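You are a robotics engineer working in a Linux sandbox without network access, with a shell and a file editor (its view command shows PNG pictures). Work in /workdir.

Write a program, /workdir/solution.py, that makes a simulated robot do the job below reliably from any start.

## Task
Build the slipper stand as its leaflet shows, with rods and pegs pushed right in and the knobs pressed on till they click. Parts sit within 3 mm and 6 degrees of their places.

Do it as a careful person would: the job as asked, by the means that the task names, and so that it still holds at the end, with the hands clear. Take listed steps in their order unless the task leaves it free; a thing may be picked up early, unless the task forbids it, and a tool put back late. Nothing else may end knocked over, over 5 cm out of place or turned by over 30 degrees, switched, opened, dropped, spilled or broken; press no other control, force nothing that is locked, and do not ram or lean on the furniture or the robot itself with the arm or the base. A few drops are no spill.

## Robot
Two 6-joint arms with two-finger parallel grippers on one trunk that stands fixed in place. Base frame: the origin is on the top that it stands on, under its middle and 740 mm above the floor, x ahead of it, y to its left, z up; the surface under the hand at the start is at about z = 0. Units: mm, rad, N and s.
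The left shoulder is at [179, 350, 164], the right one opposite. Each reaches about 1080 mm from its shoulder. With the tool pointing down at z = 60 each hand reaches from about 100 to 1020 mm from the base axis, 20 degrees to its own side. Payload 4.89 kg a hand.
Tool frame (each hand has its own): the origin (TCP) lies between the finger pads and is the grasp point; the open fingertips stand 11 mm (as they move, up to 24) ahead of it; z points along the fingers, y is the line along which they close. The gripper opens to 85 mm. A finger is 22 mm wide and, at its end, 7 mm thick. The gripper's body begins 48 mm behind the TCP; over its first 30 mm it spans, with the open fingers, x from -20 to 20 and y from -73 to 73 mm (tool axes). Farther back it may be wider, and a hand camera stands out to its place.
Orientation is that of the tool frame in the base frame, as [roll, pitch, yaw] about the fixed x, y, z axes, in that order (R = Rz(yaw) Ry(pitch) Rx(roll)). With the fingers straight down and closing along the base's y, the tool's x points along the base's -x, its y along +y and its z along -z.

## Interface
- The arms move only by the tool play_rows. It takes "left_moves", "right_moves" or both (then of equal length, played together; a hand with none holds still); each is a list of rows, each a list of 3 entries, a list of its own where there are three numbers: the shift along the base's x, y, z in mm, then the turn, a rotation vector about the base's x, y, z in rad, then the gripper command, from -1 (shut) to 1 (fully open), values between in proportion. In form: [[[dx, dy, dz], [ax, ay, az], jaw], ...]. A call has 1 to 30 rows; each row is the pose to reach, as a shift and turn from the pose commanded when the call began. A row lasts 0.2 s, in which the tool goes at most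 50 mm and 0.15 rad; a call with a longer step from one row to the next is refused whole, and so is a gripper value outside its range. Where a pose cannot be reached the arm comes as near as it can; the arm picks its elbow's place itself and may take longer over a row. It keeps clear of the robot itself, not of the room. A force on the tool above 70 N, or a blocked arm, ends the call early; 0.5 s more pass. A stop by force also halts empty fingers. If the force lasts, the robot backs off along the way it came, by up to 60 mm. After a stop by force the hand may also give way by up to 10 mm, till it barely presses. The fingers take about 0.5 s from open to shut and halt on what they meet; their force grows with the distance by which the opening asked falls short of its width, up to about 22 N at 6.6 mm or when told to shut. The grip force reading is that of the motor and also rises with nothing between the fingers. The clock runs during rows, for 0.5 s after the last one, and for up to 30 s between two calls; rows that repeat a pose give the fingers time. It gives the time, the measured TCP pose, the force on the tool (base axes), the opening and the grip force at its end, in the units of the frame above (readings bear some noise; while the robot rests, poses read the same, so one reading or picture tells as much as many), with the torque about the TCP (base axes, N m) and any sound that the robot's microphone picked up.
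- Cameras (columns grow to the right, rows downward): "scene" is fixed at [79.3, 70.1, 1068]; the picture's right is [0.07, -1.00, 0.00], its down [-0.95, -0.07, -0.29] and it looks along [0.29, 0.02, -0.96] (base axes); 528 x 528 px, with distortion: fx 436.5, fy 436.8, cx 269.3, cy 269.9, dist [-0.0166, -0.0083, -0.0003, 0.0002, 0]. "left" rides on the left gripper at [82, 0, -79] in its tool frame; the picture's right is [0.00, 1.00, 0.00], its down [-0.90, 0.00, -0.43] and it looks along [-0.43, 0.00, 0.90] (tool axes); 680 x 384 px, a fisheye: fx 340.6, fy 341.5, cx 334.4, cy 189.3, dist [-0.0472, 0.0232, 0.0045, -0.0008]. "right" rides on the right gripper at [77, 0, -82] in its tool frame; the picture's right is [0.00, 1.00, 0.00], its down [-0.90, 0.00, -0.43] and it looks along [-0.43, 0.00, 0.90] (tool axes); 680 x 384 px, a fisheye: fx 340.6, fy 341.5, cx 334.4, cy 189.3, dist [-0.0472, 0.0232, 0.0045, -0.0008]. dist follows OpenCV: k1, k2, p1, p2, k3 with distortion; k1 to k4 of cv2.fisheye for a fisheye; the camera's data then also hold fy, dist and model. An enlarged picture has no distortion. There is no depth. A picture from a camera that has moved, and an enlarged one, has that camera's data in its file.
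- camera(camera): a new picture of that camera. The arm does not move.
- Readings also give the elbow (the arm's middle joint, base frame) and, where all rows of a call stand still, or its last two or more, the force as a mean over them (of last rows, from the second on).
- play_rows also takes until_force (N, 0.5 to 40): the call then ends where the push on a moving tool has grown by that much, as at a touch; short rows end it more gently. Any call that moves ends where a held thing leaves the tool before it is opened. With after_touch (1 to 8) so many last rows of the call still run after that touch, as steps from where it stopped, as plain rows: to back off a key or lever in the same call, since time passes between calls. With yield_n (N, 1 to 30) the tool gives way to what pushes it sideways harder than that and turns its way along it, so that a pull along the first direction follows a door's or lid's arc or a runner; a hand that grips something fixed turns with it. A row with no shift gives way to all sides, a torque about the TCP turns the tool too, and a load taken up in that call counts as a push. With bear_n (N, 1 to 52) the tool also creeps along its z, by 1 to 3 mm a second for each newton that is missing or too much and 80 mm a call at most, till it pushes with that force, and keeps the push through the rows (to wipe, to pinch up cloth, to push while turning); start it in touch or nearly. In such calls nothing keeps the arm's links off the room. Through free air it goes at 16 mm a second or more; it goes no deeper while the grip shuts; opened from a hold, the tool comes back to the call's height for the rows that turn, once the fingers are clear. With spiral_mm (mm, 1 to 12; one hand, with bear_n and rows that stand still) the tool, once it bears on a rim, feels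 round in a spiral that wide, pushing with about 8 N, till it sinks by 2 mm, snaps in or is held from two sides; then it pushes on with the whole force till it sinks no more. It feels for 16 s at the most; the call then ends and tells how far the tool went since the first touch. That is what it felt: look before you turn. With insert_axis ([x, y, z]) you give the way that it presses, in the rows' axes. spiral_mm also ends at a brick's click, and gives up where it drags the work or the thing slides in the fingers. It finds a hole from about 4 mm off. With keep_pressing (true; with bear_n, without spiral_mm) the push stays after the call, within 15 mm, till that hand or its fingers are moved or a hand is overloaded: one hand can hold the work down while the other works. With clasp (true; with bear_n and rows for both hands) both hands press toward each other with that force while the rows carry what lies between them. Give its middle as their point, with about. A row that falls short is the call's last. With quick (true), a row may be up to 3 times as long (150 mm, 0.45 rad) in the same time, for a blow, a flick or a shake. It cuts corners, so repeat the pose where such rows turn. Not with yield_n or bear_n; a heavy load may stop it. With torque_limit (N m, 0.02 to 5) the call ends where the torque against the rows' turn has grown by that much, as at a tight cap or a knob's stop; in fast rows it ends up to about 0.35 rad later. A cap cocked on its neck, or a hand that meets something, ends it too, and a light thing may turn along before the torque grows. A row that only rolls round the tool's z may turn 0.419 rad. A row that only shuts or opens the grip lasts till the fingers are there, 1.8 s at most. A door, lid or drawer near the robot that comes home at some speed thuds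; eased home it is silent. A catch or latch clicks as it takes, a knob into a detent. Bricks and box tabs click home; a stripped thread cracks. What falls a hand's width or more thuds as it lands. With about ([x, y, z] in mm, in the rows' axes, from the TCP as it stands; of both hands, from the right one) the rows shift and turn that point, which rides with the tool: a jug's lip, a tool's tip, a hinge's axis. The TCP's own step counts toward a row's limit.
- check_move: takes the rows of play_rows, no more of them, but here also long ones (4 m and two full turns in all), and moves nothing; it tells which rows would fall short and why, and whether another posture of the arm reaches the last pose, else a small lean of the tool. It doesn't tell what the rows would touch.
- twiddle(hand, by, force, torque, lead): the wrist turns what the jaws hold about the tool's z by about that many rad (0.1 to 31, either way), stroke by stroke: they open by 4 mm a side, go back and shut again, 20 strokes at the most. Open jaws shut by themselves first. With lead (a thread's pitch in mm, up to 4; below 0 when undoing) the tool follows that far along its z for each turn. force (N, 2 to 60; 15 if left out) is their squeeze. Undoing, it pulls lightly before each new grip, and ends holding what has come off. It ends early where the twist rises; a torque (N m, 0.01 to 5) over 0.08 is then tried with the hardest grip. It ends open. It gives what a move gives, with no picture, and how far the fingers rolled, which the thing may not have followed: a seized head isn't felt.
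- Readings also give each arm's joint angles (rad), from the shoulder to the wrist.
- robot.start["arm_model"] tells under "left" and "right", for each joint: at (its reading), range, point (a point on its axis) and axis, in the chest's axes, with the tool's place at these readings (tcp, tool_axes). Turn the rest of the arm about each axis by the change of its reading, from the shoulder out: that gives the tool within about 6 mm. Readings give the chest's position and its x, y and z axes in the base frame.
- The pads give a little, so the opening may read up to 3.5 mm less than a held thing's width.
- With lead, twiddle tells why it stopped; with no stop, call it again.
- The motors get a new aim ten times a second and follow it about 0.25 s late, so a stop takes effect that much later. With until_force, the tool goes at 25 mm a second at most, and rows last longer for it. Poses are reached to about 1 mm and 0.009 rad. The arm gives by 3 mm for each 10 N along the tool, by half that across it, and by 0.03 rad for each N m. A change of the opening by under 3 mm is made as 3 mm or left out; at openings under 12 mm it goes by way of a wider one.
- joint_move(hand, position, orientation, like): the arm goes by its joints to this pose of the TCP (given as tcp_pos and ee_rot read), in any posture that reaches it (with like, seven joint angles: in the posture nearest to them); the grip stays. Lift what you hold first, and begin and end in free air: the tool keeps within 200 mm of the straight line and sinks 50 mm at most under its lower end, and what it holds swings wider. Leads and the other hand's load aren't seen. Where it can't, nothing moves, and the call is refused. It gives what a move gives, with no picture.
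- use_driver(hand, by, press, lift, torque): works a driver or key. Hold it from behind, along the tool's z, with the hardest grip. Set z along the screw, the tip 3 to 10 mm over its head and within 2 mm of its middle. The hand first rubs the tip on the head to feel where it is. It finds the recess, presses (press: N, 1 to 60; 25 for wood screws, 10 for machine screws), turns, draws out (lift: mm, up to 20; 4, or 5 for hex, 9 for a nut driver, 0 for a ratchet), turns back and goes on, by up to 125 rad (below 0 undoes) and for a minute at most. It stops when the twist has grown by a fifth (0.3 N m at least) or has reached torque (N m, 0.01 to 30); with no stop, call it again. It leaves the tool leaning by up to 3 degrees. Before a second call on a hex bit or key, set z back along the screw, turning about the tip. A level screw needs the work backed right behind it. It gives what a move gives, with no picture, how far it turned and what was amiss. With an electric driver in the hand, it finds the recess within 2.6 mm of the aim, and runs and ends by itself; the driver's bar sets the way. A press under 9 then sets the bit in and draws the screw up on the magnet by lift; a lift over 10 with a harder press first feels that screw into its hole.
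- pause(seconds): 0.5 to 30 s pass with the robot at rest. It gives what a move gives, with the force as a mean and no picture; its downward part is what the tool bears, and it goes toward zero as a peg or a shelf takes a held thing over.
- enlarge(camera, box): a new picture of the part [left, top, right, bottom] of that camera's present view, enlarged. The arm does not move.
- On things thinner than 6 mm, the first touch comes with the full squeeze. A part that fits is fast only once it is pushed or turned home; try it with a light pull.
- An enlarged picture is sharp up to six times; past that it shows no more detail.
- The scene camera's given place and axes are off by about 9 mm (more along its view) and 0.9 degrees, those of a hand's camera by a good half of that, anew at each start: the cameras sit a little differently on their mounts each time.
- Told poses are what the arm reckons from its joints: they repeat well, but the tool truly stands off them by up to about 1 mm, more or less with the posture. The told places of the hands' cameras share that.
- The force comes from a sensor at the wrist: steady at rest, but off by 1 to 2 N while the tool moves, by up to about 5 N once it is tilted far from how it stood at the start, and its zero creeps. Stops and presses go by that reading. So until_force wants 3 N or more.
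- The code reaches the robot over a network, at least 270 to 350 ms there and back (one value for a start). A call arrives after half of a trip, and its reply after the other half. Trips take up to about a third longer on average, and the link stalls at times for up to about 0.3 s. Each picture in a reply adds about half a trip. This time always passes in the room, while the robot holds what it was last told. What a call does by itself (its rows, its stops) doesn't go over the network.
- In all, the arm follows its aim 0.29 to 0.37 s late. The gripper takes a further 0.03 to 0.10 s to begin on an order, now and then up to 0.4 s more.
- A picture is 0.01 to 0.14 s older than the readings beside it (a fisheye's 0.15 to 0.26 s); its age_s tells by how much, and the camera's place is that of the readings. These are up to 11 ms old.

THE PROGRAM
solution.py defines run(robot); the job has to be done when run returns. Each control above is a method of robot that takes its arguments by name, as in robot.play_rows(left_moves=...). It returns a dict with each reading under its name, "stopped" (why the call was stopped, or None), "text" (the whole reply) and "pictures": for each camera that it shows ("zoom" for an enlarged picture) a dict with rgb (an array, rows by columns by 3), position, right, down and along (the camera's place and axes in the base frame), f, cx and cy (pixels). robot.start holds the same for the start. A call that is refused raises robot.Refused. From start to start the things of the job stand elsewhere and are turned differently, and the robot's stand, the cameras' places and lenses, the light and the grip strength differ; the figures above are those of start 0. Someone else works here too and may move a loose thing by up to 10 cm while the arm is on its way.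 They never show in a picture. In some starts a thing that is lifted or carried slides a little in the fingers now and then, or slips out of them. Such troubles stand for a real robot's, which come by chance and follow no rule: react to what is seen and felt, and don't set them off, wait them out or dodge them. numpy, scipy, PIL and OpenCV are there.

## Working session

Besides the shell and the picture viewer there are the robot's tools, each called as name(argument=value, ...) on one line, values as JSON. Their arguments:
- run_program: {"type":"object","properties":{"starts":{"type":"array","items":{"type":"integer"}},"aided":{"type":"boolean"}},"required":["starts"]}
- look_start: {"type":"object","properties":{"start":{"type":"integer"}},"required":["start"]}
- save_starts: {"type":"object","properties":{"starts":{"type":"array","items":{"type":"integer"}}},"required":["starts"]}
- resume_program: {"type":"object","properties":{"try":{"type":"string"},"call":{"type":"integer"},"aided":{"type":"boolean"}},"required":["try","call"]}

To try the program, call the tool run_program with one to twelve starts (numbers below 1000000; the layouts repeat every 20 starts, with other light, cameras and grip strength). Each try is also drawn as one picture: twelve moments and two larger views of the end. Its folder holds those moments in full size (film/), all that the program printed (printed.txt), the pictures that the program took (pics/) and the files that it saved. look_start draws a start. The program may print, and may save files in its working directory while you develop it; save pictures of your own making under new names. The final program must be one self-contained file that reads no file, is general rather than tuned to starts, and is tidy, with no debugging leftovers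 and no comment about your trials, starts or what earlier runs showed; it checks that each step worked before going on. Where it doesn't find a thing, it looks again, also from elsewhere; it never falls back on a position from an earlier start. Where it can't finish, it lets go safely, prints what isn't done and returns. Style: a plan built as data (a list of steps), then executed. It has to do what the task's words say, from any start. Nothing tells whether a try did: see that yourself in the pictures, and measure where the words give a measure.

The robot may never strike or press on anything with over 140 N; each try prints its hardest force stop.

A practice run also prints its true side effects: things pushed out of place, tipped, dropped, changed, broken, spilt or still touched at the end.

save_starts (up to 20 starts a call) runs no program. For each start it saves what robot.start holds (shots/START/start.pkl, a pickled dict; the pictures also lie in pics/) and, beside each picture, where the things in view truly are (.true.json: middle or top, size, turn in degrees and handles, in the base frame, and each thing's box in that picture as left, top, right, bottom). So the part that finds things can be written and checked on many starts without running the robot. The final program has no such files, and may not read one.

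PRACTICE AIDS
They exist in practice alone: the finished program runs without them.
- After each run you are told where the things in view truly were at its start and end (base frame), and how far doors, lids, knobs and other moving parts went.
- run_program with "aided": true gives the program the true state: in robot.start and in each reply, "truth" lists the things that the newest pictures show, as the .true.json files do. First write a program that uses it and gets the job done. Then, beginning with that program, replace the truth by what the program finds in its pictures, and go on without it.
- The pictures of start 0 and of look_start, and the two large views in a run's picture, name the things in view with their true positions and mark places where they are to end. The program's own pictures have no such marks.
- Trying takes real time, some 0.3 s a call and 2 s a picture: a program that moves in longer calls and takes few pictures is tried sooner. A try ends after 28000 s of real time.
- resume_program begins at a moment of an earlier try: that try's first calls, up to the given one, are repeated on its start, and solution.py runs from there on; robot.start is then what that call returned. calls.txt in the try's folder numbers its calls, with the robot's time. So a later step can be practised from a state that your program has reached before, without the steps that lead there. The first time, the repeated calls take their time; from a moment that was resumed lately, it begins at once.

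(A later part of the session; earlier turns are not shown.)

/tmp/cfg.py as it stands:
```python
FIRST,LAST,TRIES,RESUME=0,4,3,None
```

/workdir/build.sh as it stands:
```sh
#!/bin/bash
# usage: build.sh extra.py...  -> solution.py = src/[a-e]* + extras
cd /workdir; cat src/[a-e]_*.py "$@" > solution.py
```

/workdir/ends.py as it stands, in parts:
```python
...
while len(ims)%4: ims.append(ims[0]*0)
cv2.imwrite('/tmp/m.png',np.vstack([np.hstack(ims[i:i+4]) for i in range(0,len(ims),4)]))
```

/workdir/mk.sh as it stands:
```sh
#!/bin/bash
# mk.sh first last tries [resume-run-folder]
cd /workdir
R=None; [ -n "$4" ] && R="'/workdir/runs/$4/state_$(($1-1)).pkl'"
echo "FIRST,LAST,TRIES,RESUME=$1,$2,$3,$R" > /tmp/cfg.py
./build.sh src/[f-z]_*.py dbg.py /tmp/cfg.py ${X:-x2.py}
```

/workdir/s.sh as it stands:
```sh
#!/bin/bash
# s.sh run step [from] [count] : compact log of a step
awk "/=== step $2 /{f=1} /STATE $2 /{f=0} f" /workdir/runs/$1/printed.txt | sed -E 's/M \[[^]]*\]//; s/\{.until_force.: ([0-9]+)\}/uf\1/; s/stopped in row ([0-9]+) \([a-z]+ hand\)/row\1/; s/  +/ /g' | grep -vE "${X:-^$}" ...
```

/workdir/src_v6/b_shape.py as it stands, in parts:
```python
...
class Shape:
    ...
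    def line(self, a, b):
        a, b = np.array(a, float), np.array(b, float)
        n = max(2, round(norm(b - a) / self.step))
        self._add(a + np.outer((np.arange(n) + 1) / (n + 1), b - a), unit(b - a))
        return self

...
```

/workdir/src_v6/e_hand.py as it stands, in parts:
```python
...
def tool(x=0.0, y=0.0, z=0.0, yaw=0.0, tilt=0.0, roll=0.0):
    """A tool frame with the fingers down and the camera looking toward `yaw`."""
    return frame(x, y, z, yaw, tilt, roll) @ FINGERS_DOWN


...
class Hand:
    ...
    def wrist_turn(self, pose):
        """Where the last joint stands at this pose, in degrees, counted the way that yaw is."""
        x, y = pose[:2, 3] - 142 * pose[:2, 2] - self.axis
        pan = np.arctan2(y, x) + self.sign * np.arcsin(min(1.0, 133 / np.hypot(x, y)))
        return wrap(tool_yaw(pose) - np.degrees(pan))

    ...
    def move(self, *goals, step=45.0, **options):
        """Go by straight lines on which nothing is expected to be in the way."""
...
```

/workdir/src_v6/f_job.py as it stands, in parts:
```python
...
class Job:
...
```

```bash
cd /workdir && cat v.py; cat dbg.py | head -120; cat x2.py
```

```text
exec(open('/workdir/dev.py').read())
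def load_fit(run,n):
    d=pickle.load(open(sorted(glob.glob(f'/workdir/runs/{run}/fit{int(n):03d}.pkl'))[0],'rb'))
    vs=[]
    for x in d['views']:
        v=View.__new__(View); v.rgb=cv2.imdecode(x['jpg'],1); v.pose=x['pose']; v.f=x['f']; v.centre=x['centre']; v.fisheye=None
        v.blockers=[]
        for sol,T in x['blockers']:
            s=Shape(); s.solids=sol; v.blockers.append((s,T))
        v.tones=cv2.GaussianBlur(v.rgb.astype(np.float32),(0,0),1.0)+25; vs.append(v)
    d['views']=vs; return d
def bright(im,g=0.6): return (255*(im/255.)**g).astype(np.uint8)
if __name__=='__main__':
    ims=[]
    for a in sys.argv[3:]:
        raw=a.endswith('r'); a=a.rstrip('r'); n,_,k=a.partition('.')
        d=load_fit(sys.argv[1],n); v=d['views'][int(k or -1)]
        im=bright(np.ascontiguousarray(v.rgb[:,:,::-1]),0.7)
        if not raw: im=overlay(v,globals()[d['name']] if d['name'] in globals() else BASE,d['pose'],im)
        cv2.putText(im,a,(5,25),0,0.8,(0,255,0),2); ims.append(im)
    size=int(sys.argv[2]); sheet(ims,min(len(ims),1400//size),size=size)
import pickle, os
np.set_printoptions(precision=2,suppress=True,linewidth=200)
def pp(T): return '(%.1f %.1f %.1f|y%.1f p%.1f r%.1f)'%(*T[:3,3],*Rotation.from_matrix(T[:3,:3]).as_euler('ZYX',degrees=True))
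class Spy:
    """logs calls, saves pictures and the job's state"""
    def __init__(s,robot): s.r=robot; s.start=robot.start; s.n=0; s.Refused=robot.Refused; s.truth=None
    def __getattr__(s,k):
        f=getattr(s.r,k)
        def g(**kw):
            r=f(**kw); s.n+=1; s.truth=r.get('truth',s.truth)
            if k=='play_rows':
                h='left' if 'left_moves' in kw else 'right'
                o={a:b for a,b in kw.items() if not a.endswith('moves')}
                extra=[l for l in r['text'].split('\n') if not l.startswith(('left_','right_','chest','t:','head pan','right joints','left joints'))]
                print('   #%d %s n%d'%(s.n,h[0],len(kw[h+'_moves'])),o or '',r[h+'_tcp_pos'],'F',r[h+'_contact_force'],'M',r[h+'_ft_torque'],'w',r[h+'_gripper_width'],' / '.join(extra).replace('the force on the tool changed by as much as was asked; the commanded pose now lies on the row\'s line, as far along as the tool got','TOUCH')[:330])
            return r
        return g
_fit=fit; _nfit=[0]
def fit(shape,guess,views,spread,*a,**k):
    r=_fit(shape,guess,views,spread,*a,**k); _nfit[0]+=1
    name=[n for n,v in globals().items() if v is shape and n.isupper()]; name=name[0] if name else 'X'
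    d=untwist(inv(guess)@r[0])
    print('   fit%03d %s%s %s %.2f'%(_nfit[0],name,'~'*bool(k),pp(r[0]),r[1]))
    out=[]
    for v in views:
        out.append(dict(jpg=cv2.imencode('.jpg',v.rgb,[1,93])[1],pose=v.pose,f=v.f,centre=v.centre,blockers=[(b.solids,T) for b,T in v.blockers]))
    pickle.dump(dict(name=name,guess=guess,spread=spread,views=out,pose=r[0],share=r[1]),open('fit%03d.pkl'%_nfit[0],'wb'))
    return r
OUT=[]; _step=[0]
def log(*a):
    print(*a)
    if a[0]=='=== step': _step[0]=a[1]
    if str(a[0]).startswith('TROUBLE'): OUT.append('%d:%s'%(_step[0],str(a[1]).replace('the ','')[:60]))
def load_state(robot,path):
    d,hs=pickle.load(open(path,'rb'))
    job=Job.__new__(Job); job.__dict__.update(d); job.robot=robot; job.hands={}
    for s,v in hs.items():
        h=Hand.__new__(Hand); h.__dict__.update(v); h.robot=robot; job.hands[s]=h
        L=View.__new__(View); L.__dict__.update(v['lens']); h.lens=L
    job.left,job.right=job.hands['left'],job.hands['right']
    robot.n=d.get('ncall',248)
    job.left_at=[]; job.failed_grips=[]; job.mounted=[PLAN[i] for i in d['mounted_i']]
    return job
def save_state(job,tag):
    d={k:v for k,v in job.__dict__.items() if k not in('robot','hands','left','right','mounted')}
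    d['ncall']=job.robot.n
    d['mounted_i']=[PLAN.index(s) for s in job.mounted]
    hs={s:{k:(v if k!='lens' else {a:b for a,b in v.__dict__.items() if a!='tones'}) for k,v in h.__dict__.items() if k not in('robot','reply','hold')} for s,h in job.hands.items()}
    print('STATE',tag,'after call',job.robot.n)
    pickle.dump((d,hs),open('state_%s.pkl'%tag,'wb'))
def run(robot):
    import traceback
    job=Job(Spy(robot)) if not RESUME else load_state(Spy(robot),RESUME)
    try:
        for i,step in enumerate(PLAN):
            if i<FIRST or i>LAST: continue
            if not job.perform(step): OUT.append('GAVE UP'); break
            save_state(job,str(i))
    except Exception: print(traceback.format_exc()[-900:]); OUT.append('CRASH')
    print(' '*1600); print(OUT)
```

```bash
cd /workdir && X='STATE|^NO' W=190 ./s.sh 048_start114 4 | sed -n 30,110p; grep -n -E "^grip|touched" runs/04[3-8]_start{14,74,94,114}/printed.txt 2>/dev/null | cut -c1-170 | head -80
```

```text
 fit089 ROD~ (179.2 -60.8 7.0|y-78.9 p-1.0 r-0.0) 0.92
grip (96.0 -1.8 13.0|y0.0 p0.0 r-172.0) 298
 #223 r n17 [190.3, -157.0, 64.9] F [0.2, 0.2, 0.3] w 32.4 
 fit090 ROD (178.4 -58.5 7.1|y-78.6 p-0.2 r-0.0) 0.74
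 #225 r n1 [191.9, -153.8, 49.8] F [0.3, -0.3, 0.4] w 32.4 
 #226 r n6 uf5 [195.3, -153.1, 25.9] F [0.8, 0.5, 1.4] w 32.4 row6: TOUCH
touched early [ 0.04 -0.48 -5.75 0. 0. 0. ]
 #227 r n1 [194.2, -152.8, 28.0] F [0.5, -0.4, 0.1] w 32.4 
 fit091 ROD (178.0 -58.3 7.1|y-78.6 p-0.4 r-0.0) 0.79
 #229 r n3 [194.2, -152.7, 27.9] F [0.4, -0.1, 0.0] w 18.7 
width 18.7 force [ 0.4 -0.1 0. ]
runs/043_start74/printed.txt:109:grip (0.0 0.0 32.8|y-0.0 p0.0 r180.0) 301
runs/043_start74/printed.txt:152:grip (0.0 0.0 137.3|y-0.0 p0.0 r180.0) 252
runs/043_start74/printed.txt:195:grip (0.0 0.0 137.3|y-0.0 p0.0 r180.0) 247
runs/043_start74/printed.txt:239:grip (-88.0 2.4 17.2|y-0.0 p0.0 r172.0) 226
runs/043_start74/printed.txt:260:grip (96.0 -1.8 13.0|y0.0 p0.0 r-172.0) 298
runs/043_start74/printed.txt:265:touched early [-0.21 -0.22 -5.21 -0.   -0.   -0.  ]
runs/043_start74/printed.txt:357:grip (96.0 4.5 12.4|y-0.0 p0.0 r160.0) 169
runs/044_start74/printed.txt:108:grip (0.0 0.0 32.8|y-0.0 p0.0 r180.0) 301
runs/044_start74/printed.txt:150:grip (0.0 0.0 137.3|y-0.0 p0.0 r180.0) 253
runs/044_start74/printed.txt:194:grip (0.0 0.0 137.3|y-0.0 p0.0 r180.0) 247
runs/044_start74/printed.txt:241:grip (-88.0 2.4 17.2|y-0.0 p0.0 r172.0) 226
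runs/044_start74/printed.txt:262:grip (96.0 -1.8 13.0|y0.0 p0.0 r-172.0) 296
runs/044_start74/printed.txt:267:touched early [ 0.44 -0.12 -5.02 -0.    0.    0.  ]
runs/044_start74/printed.txt:349:grip (96.0 4.5 12.4|y-0.0 p0.0 r160.0) 169
runs/044_start94/printed.txt:109:grip (0.0 0.0 32.8|y-0.0 p0.0 r180.0) 303
runs/044_start94/printed.txt:150:grip (0.0 0.0 137.3|y-0.0 p0.0 r180.0) 254
runs/044_start94/printed.txt:196:grip (0.0 0.0 137.3|y-0.0 p0.0 r180.0) 248
runs/044_start94/printed.txt:240:grip (-88.0 2.4 17.2|y-0.0 p0.0 r172.0) 227
runs/044_start94/printed.txt:261:grip (96.0 -1.8 13.0|y0.0 p0.0 r-172.0) 292
runs/044_start94/printed.txt:266:touched early [-0.71 -0.41 -6.48  0.    0.    0.01]
runs/044_start94/printed.txt:360:grip (96.0 4.5 12.4|y-0.0 p0.0 r160.0) 170
runs/044_start94/printed.txt:405:grip (96.0 4.5 12.4|y-0.0 p0.0 r160.0) 171
runs/044_start94/printed.txt:410:touched early [ 0.02  0.11 -0.35  0.   -0.    0.  ]
runs/044_start94/printed.txt:454:grip (96.0 4.5 12.4|y-0.0 p0.0 r160.0) 171
runs/044_start94/printed.txt:459:touched early [-0.35 -0.15 -0.75  0.   -0.   -0.  ]
runs/048_start114/printed.txt:96:grip (0.0 0.0 32.8|y-0.0 p0.0 r180.0) 302
runs/048_start114/printed.txt:113:grip (0.0 0.0 32.8|y-0.0 p0.0 r180.0) 263
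runs/048_start114/printed.txt:156:grip (0.0 0.0 137.3|y-0.0 p0.0 r180.0) 254
runs/048_start114/printed.txt:202:grip (0.0 0.0 137.3|y-0.0 p0.0 r180.0) 248
runs/048_start114/printed.txt:279:grip (-88.0 2.4 17.2|y-0.0 p0.0 r172.0) 227
runs/048_start114/printed.txt:300:grip (96.0 -1.8 13.0|y0.0 p0.0 r-172.0) 298
runs/048_start114/printed.txt:305:touched early [ 0.04 -0.48 -5.75  0.    0.    0.  ]
```

```bash
cd /workdir && python - <<'E'
import json,glob
import numpy as np
fs=sorted(glob.glob('runs/047_start114/pics/*zoom.json'),key=lambda f:int(f.split('/')[-1].split('_')[0]))
for i,f in enumerate(fs[-38:]):
    d=json.load(open(f))
    print(f.split('/')[-1], np.round(d['position'],0), np.round(d['along'],2))
E
awk '{print $1,$2,$4}' runs/047_start114/calls.txt | tail -260 | awk '{printf "%s:%s ", $1, substr($3,1,4)}' | fold -w 200
```

```text
165_zoom.json [286.   5. 288.] [-0.07  0.42 -0.9 ]
167_zoom.json [286.   4. 272.] [-0.08  0.43 -0.9 ]
177_zoom.json [158. -22. 372.] [ 0.54  0.1  -0.83]
180_zoom.json [ 284. -312.  520.] [ 0.19  0.   -0.98]
183_zoom.json [ 202. -318.  342.] [ 0.16  0.01 -0.99]
185_zoom.json [ 284. -270.  322.] [-0.12 -0.05 -0.99]
222_zoom.json [ 200. -306.  165.] [-0.13  0.43 -0.89]
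225_zoom.json [ 193. -307.  120.] [-0.13  0.43 -0.89]
237_zoom.json [192. -63. 327.] [ 0.16  0.   -0.99]
239_zoom.json [273. -15. 307.] [-0.12 -0.05 -0.99]
242_zoom.json [ 197. -234.  145.] [ 0.03  0.45 -0.89]
256_zoom.json [233. -64. 520.] [ 0.2   0.   -0.98]
258_zoom.json [202. -60. 342.] [ 0.16  0.   -0.99]
260_zoom.json [285. -13. 322.] [-0.12 -0.05 -0.99]
264_zoom.json [ 197. -234.  144.] [ 0.03  0.45 -0.89]
277_zoom.json [301.   3. 520.] [ 0.2   0.01 -0.98]
279_zoom.json [157. -10. 373.] [ 0.54  0.1  -0.83]
282_zoom.json [233. -63. 520.] [ 0.2   0.   -0.98]
284_zoom.json [202. -59. 342.] [ 0.16 -0.   -0.99]
286_zoom.json [284. -12. 322.] [-0.12 -0.06 -0.99]
290_zoom.json [ 134. -170.  134.] [ 0.33  0.51 -0.8 ]
303_zoom.json [233. -63. 520.] [ 0.2   0.   -0.98]
305_zoom.json [202. -60. 342.] [ 0.16  0.   -0.99]
307_zoom.json [285. -12. 322.] [-0.12 -0.05 -0.99]
310_zoom.json [ 127. -136.  134.] [ 0.33  0.51 -0.8 ]
324_zoom.json [301.   3. 520.] [ 0.2   0.   -0.98]
326_zoom.json [157. -11. 373.] [ 0.54  0.1  -0.83]
329_zoom.json [234. -63. 520.] [ 0.2   0.   -0.98]
331_zoom.json [202. -60. 342.] [ 0.16  0.   -0.99]
333_zoom.json [285. -12. 322.] [-0.12 -0.05 -0.99]
336_zoom.json [ 121. -104.  133.] [ 0.33  0.51 -0.79]
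349_zoom.json [234. -62. 520.] [ 0.2   0.   -0.98]
352_zoom.json [202. -61. 342.] [ 0.16  0.   -0.99]
354_zoom.json [284. -13. 321.] [-0.12 -0.05 -0.99]
359_zoom.json [ 134. -170.  135.] [ 0.33  0.51 -0.8 ]
363_zoom.json [ 150. -166.  101.] [ 0.32  0.51 -0.8 ]
376_zoom.json [301.   3. 519.] [ 0.2   0.01 -0.98]
378_zoom.json [157. -10. 373.] [ 0.54  0.1  -0.84]
75:enla 76:play 77:enla 78:play 79:play 80:play 81:play 82:play 83:play 84:join 85:play 86:enla 87:play 88:enla 89:play 90:enla 91:play 92:enla 93:chec 94:play 95:play 96:enla 97:play 98:play 99:enla 
100:play 101:play 102:paus 103:play 104:paus 105:enla 106:play 107:enla 108:play 109:play 110:play 111:play 112:play 113:play 114:join 115:play 116:enla 117:play 118:enla 119:play 120:enla 121:play 12
2:enla 123:chec 124:play 125:play 126:enla 127:play 128:play 129:enla 130:play 131:play 132:paus 133:play 134:paus 135:enla 136:play 137:enla 138:play 139:play 140:play 141:play 142:play 143:play 144:
join 145:play 146:enla 147:play 148:play 149:enla 150:play 151:enla 152:play 153:enla 154:chec 155:chec 156:chec 157:chec 158:chec 159:chec 160:chec 161:chec 162:chec 163:chec 164:chec 165:chec 166:ch
ec 167:chec 168:chec 169:chec 170:chec 171:chec 172:chec 173:chec 174:chec 175:chec 176:chec 177:chec 178:chec 179:chec 180:chec 181:chec 182:chec 183:chec 184:chec 185:chec 186:chec 187:chec 188:play
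 189:enla 190:play 191:play 192:enla 193:play 194:play 195:paus 196:play 197:play 198:play 199:play 200:play 201:join 202:play 203:enla 204:play 205:enla 206:chec 207:play 208:enla 209:play 210:play 2
11:paus 212:paus 213:play 214:play 215:play 216:play 217:join 218:play 219:play 220:enla 221:play 222:enla 223:play 224:enla 225:chec 226:play 227:enla 228:play 229:play 230:paus 231:paus 232:play 233
:play 234:play 235:play 236:join 237:play 238:play 239:enla 240:play 241:enla 242:play 243:play 244:enla 245:play 246:enla 247:play 248:enla 249:chec 250:play 251:enla 252:play 253:play 254:paus 255:p
aus 256:play 257:play 258:play 259:play 260:join 261:play 262:play 263:enla 264:play 265:enla 266:play 267:enla 268:chec 269:play 270:enla 271:play 272:play 273:paus 274:paus 275:play 276:play 277:pla
y 278:play 279:join 280:play 281:play 282:enla 283:play 284:enla 285:play 286:play 287:enla 288:play 289:enla 290:play 291:enla 292:chec 293:play 294:enla 295:play 296:play 297:paus 298:paus 299:play 
300:play 301:play 302:play 303:join 304:play 305:play 306:enla 307:play 308:enla 309:play 310:enla 311:chec 312:chec 313:chec 314:play 315:enla 316:play 317:play 318:play 319:enla 320:play 321:play 32
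2:paus 323:paus 324:play 325:play 326:play 327:play 328:join 329:play 330:play 331:enla 332:play 333:enla 334:play 
```

```bash
cd /workdir && python - <<'E'
import cv2,numpy as np
ims=[]
for n in (237,239,242,264,290,310,336,363):
    im=cv2.imread(f'runs/047_start114/pics/{n}_zoom.png'); im=(255*(im/255.)**0.7).astype(np.uint8)
    h,w=im.shape[:2]; s=350/max(h,w); im=cv2.resize(im,None,fx=s,fy=s); c=np.zeros((350,350,3),np.uint8); c[:im.shape[0],:im.shape[1]]=im
    cv2.putText(c,str(n),(5,25),0,0.8,(0,255,0),2); ims.append(c)
cv2.imwrite('/tmp/m.png',np.vstack([np.hstack(ims[:4]),np.hstack(ims[4:])]))
E
X='STATE|^NO' W=190 ./s.sh 048_start114 4 | sed -n 1,30p
```

```text
=== step 4 back rod
 #163 l n10 [379.7, 329.3, 330.4] F [-0.4, -0.5, -0.6] w 85.2 
 #164 r n3 [339.1, -311.8, 422.3] F [0.6, -0.1, -0.8] w 84.7 
found rod [(0.77, '(178.5 -316.5 22.3|y-90.0 p0.0 r0.0)'), (0.75, '(223.5 -316.5 22.3|y-90.0 p0.0 r0.0)'), (0.37, '(153.0 -319.5 22.3|y-75.0 p0.0 r0.0)'), (0.34, '(130.5 -423.0 22.3|y7.5 p0.
 #166 r n5 [249.6, -316.4, 242.6] F [0.4, -0.7, -0.3] w 84.7 
 #168 r n6 [298.8, -260.5, 211.4] F [0.7, -0.6, -1.3] w 84.7 
 fit082 ROD (180.2 -317.1 21.9|y-90.0 p-0.2 r0.0) 0.74
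 fit083 ROD~ (180.3 -317.1 21.7|y-89.9 p-0.7 r-0.0) 0.83
 fit084 ROD~ (180.1 -317.1 21.8|y-90.1 p-0.1 r0.0) 0.85
grip (-88.0 2.4 17.2|y-0.0 p0.0 r172.0) 227
 #204 r n16 [188.3, -228.8, 83.5] F [0.8, 0.2, 0.3] w 23.5 
 fit085 ROD (179.9 -316.9 21.9|y-90.1 p-0.0 r0.0) 0.93
 #206 r n1 [186.4, -228.8, 68.8] F [0.3, 0.0, -0.2] w 23.5 
 #207 r n6 uf5 [182.0, -228.7, 39.3] F [0.4, 0.3, 0.2] w 23.5 
 fit086 ROD (179.6 -316.8 21.9|y-90.0 p0.1 r0.0) 0.92
 #209 r n3 [181.9, -228.8, 39.3] F [0.5, 0.4, 0.2] w 10.1 
width 10.1 force [0.5 0.4 0.2]
 #210 r n4 [182.0, -228.8, 79.6] F [-0.1, -0.1, -2.2] w 10.1 
width 10.1 force [ 0. -0.1 -2. ] [ 0.09 0.01 -0.04] load (88.1 -0.0 17.6|y0.0 p0.0 r-172.0)
 #212 r n2 [193.1, -228.8, 158.1] F [0.5, -0.1, -1.3] w 10.1 
 #213 r n12 [154.5, 25.3, 60.0] F [0.5, 0.1, -0.8] w 10.1 
 #214 r n10 uf4 [154.9, 25.0, 24.2] F [0.3, 0.1, -1.2] w 10.1 row10: TOUCH
 #215 r n3 [154.8, 25.1, 24.2] F [0.5, 0.2, 0.2] w 25.7 
 #216 r n1 [154.5, 24.8, 63.9] F [0.5, -0.4, -1.0] w 25.7 
settle False [-0.4 0.06 -0.3 ]
 #218 r n19 [240.9, -61.8, 227.5] F [-0.2, -0.2, -1.0] w 25.7 
 #220 r n7 [289.3, -6.1, 196.7] F [0.6, -0.2, -0.2] w 25.7 
 fit087 ROD (179.4 -60.9 7.1|y-78.8 p-0.7 r-0.0) 0.90
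 fit088 ROD~ (179.3 -60.7 6.9|y-78.7 p-1.2 r-0.0) 0.91
 fit089 ROD~ (179.2 -60.8 7.0|y-78.9 p-1.0 r-0.0) 0.92
```

View /tmp/m.png

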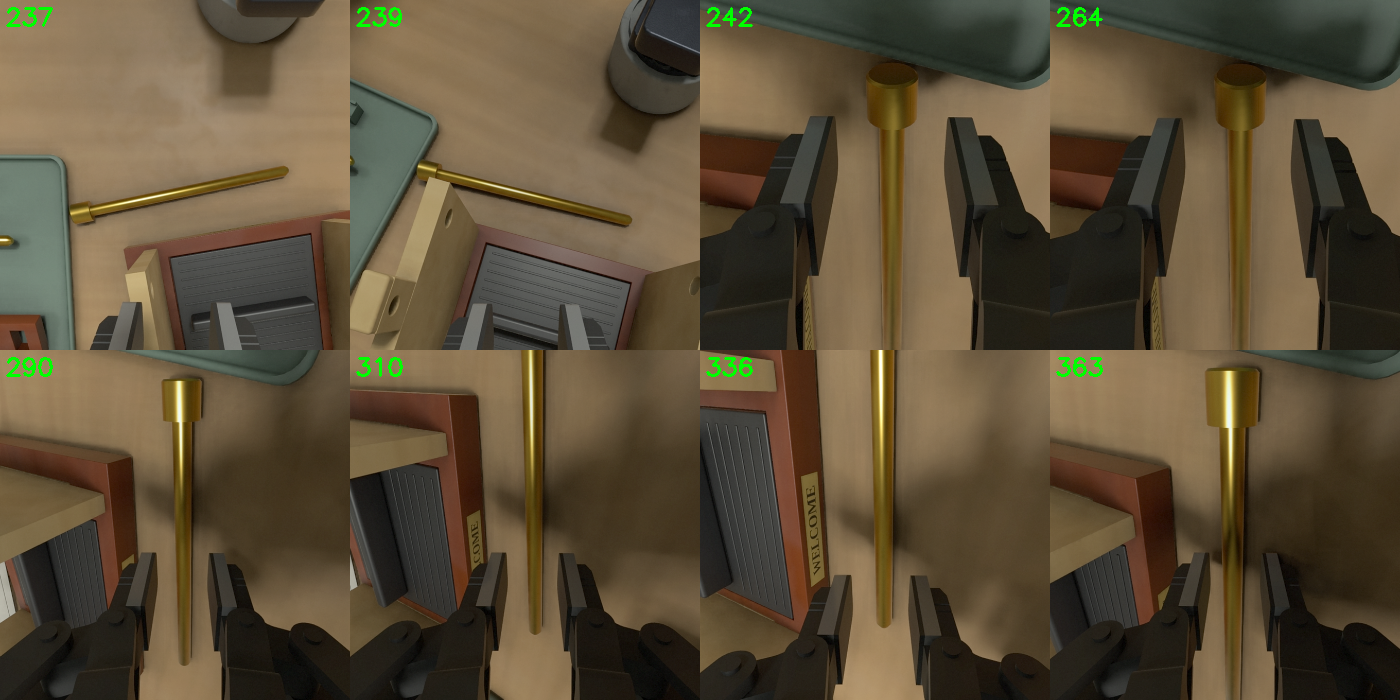

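```bash
cd /workdir && ls runs/047_start114/film | head -20; ls shots/14; python - <<'E'
import json,glob
import numpy as np
for s in range(20):
    seen={}
    for f in glob.glob(f'shots/{s}/**/*.true.json',recursive=True):
        d=json.load(open(f))
        things=d if isinstance(d,list) else d.get('things',d)
        for t in things:
            seen[t['name']]=t
    if s==14:
        for k,t in seen.items(): print(k,{a:b for a,b in t.items() if a not in('name','box')})
E
```

```text
00_0s.png
01_26s.png
02_51s.png
03_84s.png
04_109s.png
05_136s.png
06_175s.png
07_230s.png
08_310s.png
09_409s.png
10_507s.png
11_617s.png
pics
start.pkl
slipper stand base {'centre': [186.0, -14.0, 12.0], 'size': [210.0, 150.0, 24.0], 'yaw': -102.0, 'tilt': 0, 'foot_top_z': [0.0, 24.0]}
heel plate {'centre': [313.0, 254.0, 20.0], 'size': [130.0, 120.0, 30.0], 'yaw': -90.0, 'tilt': 0, 'foot_top_z': [5.0, 35.0]}
cross rail {'centre': [319.0, -295.0, 19.0], 'size': [200.0, 44.0, 14.0], 'yaw': 90.0, 'tilt': 20, 'foot_top_z': [5.0, 33.0]}
slipper sign {'centre': [361.0, -256.0, 22.0], 'size': [90.0, 4.0, 32.0], 'yaw': -90.0, 'tilt': 0, 'foot_top_z': [6.0, 38.0]}
side board {'centre': [307.0, 366.0, 86.0], 'size': [12.0, 140.0, 160.0], 'yaw': -90.0, 'tilt': 0, 'foot_top_z': [6.0, 166.0]}
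brass rod {'centre': [225.0, -318.0, 22.0], 'size': [19.0, 19.0, 206.0], 'yaw': 0.0, 'tilt': 90, 'foot_top_z': [11.0, 33.0]}
locking peg {'centre': [361.0, -396.0, 22.0], 'size': [15.0, 15.0, 60.0], 'yaw': -172.0, 'tilt': 90, 'foot_top_z': [15.0, 30.0]}
rod knob {'centre': [188.0, 327.0, 22.0], 'size': [22.0, 22.0, 25.0], 'yaw': 0.0, 'tilt': 90, 'foot_top_z': [10.0, 34.0]}
slipper stand leaflet {'centre': [495.0, 0.0, 133.0], 'size': [420.0, 193.0, 265.0], 'yaw': -90.0, 'tilt': 0, 'foot_top_z': [0.0, 265.0]}
rod tray {'centre': [273.0, -316.0, 10.0], 'size': [295.0, 250.0, 21.0], 'yaw': -90.0, 'tilt': 0, 'foot_top_z': [0.0, 21.0]}
```

look_start(start=14)

```text
t: 0.0
left_tcp_pos: [556.2, 73.0, 344.4]
left_ee_rot: [3.141, 0.0, 3.141]
left_contact_force: [0.0, 0.0, 0.0]
left_ft_torque: [0.0, 0.0, 0.0]
left_gripper_width: 85.2
left_finger_force: 0.0
left_joint angles: [0.387, 0.234, 0.0, 1.314, 1.548, 1.571, 0.387]
left_elbow: [148.7, 375.8, 577.0]
right_tcp_pos: [445.1, -341.7, 301.5]
right_ee_rot: [3.14, 0.0, 3.139]
right_contact_force: [0.0, 0.0, 0.0]
right_ft_torque: [0.0, 0.0, 0.0]
right_gripper_width: 85.2
right_finger_force: 0.1
right_joint angles: [-0.148, -0.291, 0.0, 1.932, 1.641, 1.569, -0.147]
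right_elbow: [-58.9, -395.0, 571.1]
chest position: [-0.1, -0.1, 164.1]
chest axes: [[1.0, 0.0004, 0.0], [-0.0004, 1.0, 0.0], [0.0, 0.0, 1.0]]
pictures: runs/049_start14/pics/000_scene.png, runs/049_start14/pics/000_right.png, runs/049_start14/pics/000_left.png
```

View /workdir/runs/049_start14/pics/000_scene.png

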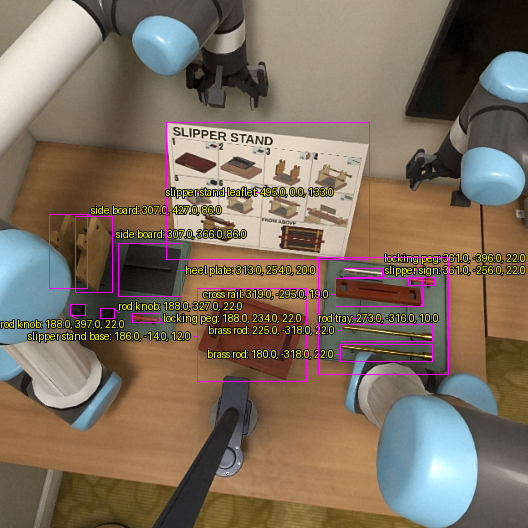

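View /workdir/runs/047_start114/film/08_310s.png

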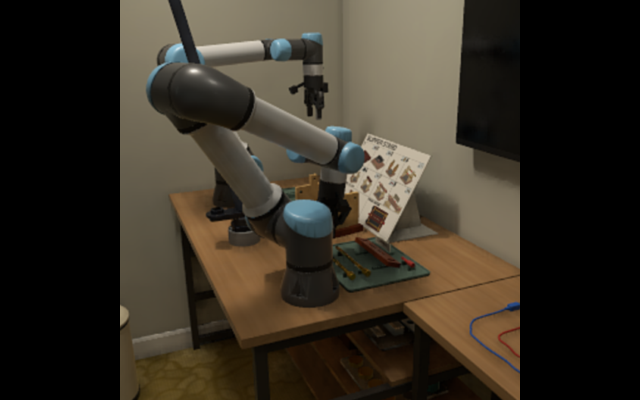

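```bash
cd /workdir && python - <<'E'
import json,glob
import numpy as np
for s in range(20):
    seen={}
    for f in glob.glob(f'shots/{s}/**/*.true.json',recursive=True):
        d=json.load(open(f))
        things=d if isinstance(d,list) else d.get('things',d)
        for t in things:
            if t['name'] in('brass rod','rod tray','slipper stand leaflet','cross rail'): seen[(t['name'],tuple(t['centre']))]=t
    print(s,[ (k[0][:6],k[1][:2],t['yaw']) for k,t in sorted(seen.items())])
E
grep -c "^grip (-88\|^grip (20\|^grip (-15\|^grip (-48" runs/03[5-7]_*/printed.txt | grep -v ':0'
```

```text
0 [('brass ', (277.0, -199.0), -3.0), ('brass ', (322.0, -201.0), -3.0), ('cross ', (388.0, -201.0), -93.0), ('rod tr', (369.0, -201.0), -93.0), ('slippe', (606.0, 104.0), -93.0)]
1 [('brass ', (310.0, -297.0), 3.0), ('brass ', (355.0, -294.0), 3.0), ('cross ', (424.0, -205.0), -72.0), ('rod tr', (402.0, -289.0), -87.0), ('slippe', (605.0, 38.0), -87.0)]
2 [('brass ', (261.0, -272.0), -7.0), ('brass ', (306.0, -277.0), -7.0), ('cross ', (371.0, -282.0), -97.0), ('rod tr', (353.0, -280.0), -97.0), ('slippe', (610.0, 8.0), -97.0)]
3 [('brass ', (264.0, -241.0), 2.0), ('brass ', (309.0, -239.0), 2.0), ('cross ', (374.0, -235.0), -88.0), ('rod tr', (356.0, -235.0), -88.0), ('slippe', (569.0, 86.0), -88.0)]
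4 [('brass ', (289.0, -338.0), -1.0), ('brass ', (334.0, -339.0), -1.0), ('cross ', (399.0, -338.0), -91.0), ('rod tr', (381.0, -338.0), -91.0), ('slippe', (610.0, -28.0), -91.0)]
5 [('brass ', (214.0, -241.0), -3.0), ('brass ', (259.0, -243.0), -3.0), ('cross ', (340.0, -333.0), -92.0), ('rod tr', (307.0, -244.0), -93.0), ('slippe', (547.0, 57.0), -93.0)]
6 [('brass ', (244.0, -222.0), -2.0), ('brass ', (289.0, -224.0), -2.0), ('cross ', (355.0, -225.0), -92.0), ('rod tr', (337.0, -224.0), -92.0), ('slippe', (572.0, 81.0), -92.0)]
7 [('brass ', (256.0, -227.0), 1.0), ('brass ', (301.0, -226.0), 1.0), ('cross ', (366.0, -223.0), -89.0), ('rod tr', (348.0, -223.0), -89.0), ('slippe', (564.0, 96.0), -89.0)]
8 [('brass ', (268.0, -206.0), -5.0), ('brass ', (313.0, -210.0), -5.0), ('cross ', (378.0, -214.0), -95.0), ('rod tr', (360.0, -212.0), -95.0), ('slippe', (611.0, 81.0), -95.0)]
9 [('brass ', (203.0, -207.0), -1.0), ('brass ', (248.0, -207.0), -1.0), ('cross ', (314.0, -206.0), -91.0), ('rod tr', (296.0, -206.0), -91.0), ('slippe', (521.0, 107.0), -91.0)]
10 [('brass ', (278.0, -181.0), 0.0), ('brass ', (323.0, -181.0), 0.0), ('cross ', (389.0, -179.0), -90.0), ('rod tr', (370.0, -179.0), -90.0), ('slippe', (592.0, 137.0), -90.0)]
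11 [('brass ', (288.0, -248.0), 0.0), ('brass ', (333.0, -248.0), 0.0), ('cross ', (398.0, -246.0), -90.0), ('rod tr', (380.0, -246.0), -90.0), ('slippe', (604.0, 68.0), -90.0)]
12 [('brass ', (317.0, -321.0), 4.0), ('brass ', (362.0, -317.0), 4.0), ('cross ', (427.0, -310.0), -86.0), ('rod tr', (409.0, -312.0), -86.0)]
13 [('brass ', (234.0, -299.0), 0.0), ('brass ', (279.0, -299.0), 0.0), ('cross ', (344.0, -296.0), -90.0), ('rod tr', (326.0, -296.0), -90.0), ('slippe', (548.0, 20.0), -90.0)]
14 [('brass ', (180.0, -318.0), 0.0), ('brass ', (225.0, -318.0), 0.0), ('cross ', (319.0, -295.0), 90.0), ('rod tr', (273.0, -316.0), -90.0), ('slippe', (495.0, 0.0), -90.0)]
15 [('brass ', (243.0, -194.0), -2.0), ('brass ', (288.0, -195.0), -2.0), ('cross ', (353.0, -195.0), -92.0), ('rod tr', (335.0, -194.0), -92.0), ('slippe', (566.0, 114.0), -92.0)]
16 [('brass ', (253.0, -206.0), 2.0), ('brass ', (298.0, -204.0), 2.0), ('cross ', (363.0, -199.0), -88.0), ('rod tr', (345.0, -200.0), -88.0), ('slippe', (554.0, 124.0), -88.0)]
17 [('brass ', (317.0, -323.0), 4.0), ('brass ', (362.0, -320.0), 4.0), ('cross ', (427.0, -313.0), -86.0), ('rod tr', (409.0, -314.0), -86.0), ('slippe', (608.0, 16.0), -86.0)]
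18 [('brass ', (317.0, -202.0), 1.0), ('brass ', (362.0, -201.0), 1.0), ('cross ', (432.0, -155.0), -85.0), ('rod tr', (409.0, -198.0), -89.0), ('slippe', (625.0, 122.0), -89.0)]
19 [('brass ', (223.0, -192.0), -1.0), ('brass ', (268.0, -193.0), -1.0), ('cross ', (334.0, -192.0), -91.0), ('rod tr', (316.0, -192.0), -91.0), ('slippe', (545.0, 118.0), -91.0)]
runs/036_start34/printed.txt:1
runs/037_start54/printed.txt:1
```

```bash
cd /workdir && cat > x10.py <<'E'
def run(robot):
    job=Job(robot); h=job.right
    h.move(tool(400,-300,300,-100))
    print('wrist',h.wrist_turn(h.goal),np.degrees(h.joints[-1]))
    for end in (60,75,85,120,150):
        path=h.line(h.goal,tool(400,-300,300,end),400)
        path=path[::-1][::len(path)//30+1][::-1]
        rows=h.rows(path)
        t=robot.check_move(right_moves=rows)["text"]
        print(end,round(h.wrist_turn(path[-1])),'wrapped',[round(r[1][2],2) for r in rows[-3:]],t.replace('\n',' ')[:150])
        for r in rows:
            if r[1][2]<-0.01: r[1][2]+=2*np.pi
        try: t=robot.check_move(right_moves=rows)["text"]
        except Exception as e: t=str(e)
        print(end,'unwrapped',[round(r[1][2],2) for r in rows[-3:]],t.replace('\n',' ')[:150])
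E
X=x10.py ./mk.sh 0 0 3
```

```text
(no output)
```

run_program(starts=[0])

```text
start 0: the program ran to its end; ended at 7 s after 11 calls; force stops 0; side effects: none; picture: runs/050_start0/film.png
truly, at the start (base frame, mm): slipper stand base middle [355.0, 124.0, 12.0], turned -25.0 degrees; heel plate middle [436.0, 367.0, 20.0], turned -93.0 degrees; cross rail middle [388.0, -201.0, 20.0], turned -93.0 degrees; slipper sign middle [460.0, -145.0, 22.0], turned -93.0 degrees; side board middle [439.0, 539.0, 86.0], turned -93.0 degrees; brass rod middle [277.0, -199.0, 22.0], turned -3.0 degrees; locking peg middle [310.0, 353.0, 22.0], turned 178.0 degrees; side board middle [436.0, 479.0, 86.0], turned -93.0 degrees; brass rod middle [322.0, -201.0, 22.0], turned -3.0 degrees; locking peg middle [454.0, -285.0, 22.0], turned -174.0 degrees; rod knob middle [319.0, 515.0, 22.0], turned -2.0 degrees; rod knob middle [316.0, 445.0, 22.0], turned -2.0 degrees; slipper stand leaflet middle [606.0, 104.0, 133.0], turned -93.0 degrees; board tray middle [399.0, 429.0, 11.0], turned -93.0 degrees; rod tray middle [369.0, -201.0, 10.0], turned -93.0 degrees
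truly, at the end (base frame, mm): slipper stand base middle [355.0, 124.0, 12.0], turned -25.0 degrees; heel plate middle [436.0, 367.0, 20.0], turned -93.0 degrees; cross rail middle [388.0, -201.0, 20.0], turned -93.0 degrees; slipper sign middle [460.0, -145.0, 22.0], turned -93.0 degrees; side board middle [439.0, 539.0, 86.0], turned -93.0 degrees; brass rod middle [277.0, -199.0, 22.0], turned -3.0 degrees; locking peg middle [310.0, 353.0, 22.0], turned 178.0 degrees; side board middle [436.0, 479.0, 86.0], turned -93.0 degrees; brass rod middle [322.0, -201.0, 22.0], turned -3.0 degrees; locking peg middle [454.0, -285.0, 22.0], turned -174.0 degrees; rod knob middle [319.0, 515.0, 22.0], turned -2.0 degrees; rod knob middle [316.0, 445.0, 22.0], turned -2.0 degrees; rod tray middle [369.0, -201.0, 10.0], turned -93.0 degrees; board tray middle [399.0, 429.0, 11.0], turned -93.0 degrees
wrist -97.79374361988363 97.40282517223994
60 62 wrapped [2.51, 2.65, 2.79] every row is in reach
60 unwrapped [2.51, 2.65, 2.79] every row is in reach
75 77 wrapped [2.78, 2.92, 3.05] every row is in reach
75 unwrapped [2.78, 2.92, 3.05] every row is in reach
85 87 wrapped [2.96, 3.09, -3.05] right hand would fall short: row 24 (row 24: joint 6 at its end (1 is at the shoulder); short by 2.0 mm and 1.693 rad; another posture of the arm reac
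85 unwrapped [2.96, 3.09, 3.23] every row is in reach
120 122 wrapped [-2.72, -2.58, -2.44] right hand would fall short: row 23, 24, 25, 26, 27, 28 (row 23: joint 6 at its end (1 is at the shoulder); short by 1.0 mm and 1.763 rad; another pos
120 unwrapped [3.57, 3.7, 3.84] every row is in reach
150 152 wrapped [-2.47, -2.19, -1.92] right hand would fall short: row 12, 13, 14, 15, 16 (row 12: joint 6 at its end (1 is at the shoulder); short by 2.0 mm and 1.641 rad; another posture
150 unwrapped [3.82, 4.09, 4.36] every row is in reach
```

```bash
cd /workdir && cat src/a_geom.py | sed -n 1,64p; grep -B6 '^slid' runs/046_start*/printed.txt | grep 'fit' | awk '{print $NF}' | sort -n | awk '{a[NR]=$1} END{print NR, a[1], a[int(NR*0.1)], a[int(NR/2)], a[NR]}'; grep -B1 '^slid' runs/04[468]_start*/printed.txt | grep 'fit' | awk '{print $NF}' | sort -n | head -5
```

```text
"""Builds the slipper stand as its leaflet shows.

The hands' cameras find each part by its colour and outline and measure its pose by fitting its edges.
PLAN, at the end, lists the steps. Each one fetches a part, lines it up by sight, puts it in by feel and
checks it; a step that fails is begun again from what the cameras then show.
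"""
import itertools
from dataclasses import dataclass
from typing import Callable

import cv2
import numpy as np
from scipy.optimize import least_squares
from scipy.spatial.transform import Rotation

# ---------------------------------------------------------------- frames (mm, 4x4 matrices)


def frame(x=0.0, y=0.0, z=0.0, yaw=0.0, pitch=0.0, roll=0.0):
    """A frame from its origin and its turns about z, y and x in degrees."""
    T = np.eye(4)
    T[:3, :3] = Rotation.from_euler("ZYX", [yaw, pitch, roll], degrees=True).as_matrix()
    T[:3, 3] = x, y, z
    return T


def twist(d):
    """A frame from a shift and a rotation vector."""
    T = np.eye(4)
    T[:3, :3] = Rotation.from_rotvec(d[3:6]).as_matrix()
    T[:3, 3] = d[:3]
    return T


def untwist(T):
    return np.r_[T[:3, 3], Rotation.from_matrix(T[:3, :3]).as_rotvec()]


def shifted(T, d):
    T = T.copy()
    T[:3, 3] += d
    return T


def apply(T, points):
    return np.asarray(points, float) @ T[:3, :3].T + T[:3, 3]


def heading(T):
    return np.degrees(np.arctan2(T[1, 0], T[0, 0]))


def wrap(angle, period=360.0):
    return (angle + period / 2) % period - period / 2


def unit(v):
    return v / (np.linalg.norm(v, axis=-1, keepdims=True) + 1e-12)


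inv = np.linalg.inv
norm = np.linalg.norm
UP = np.array([0.0, 0.0, 1.0])

280 0.14 0.20 0.39 1.00
0.14
0.14
0.16
0.16
0.16
```

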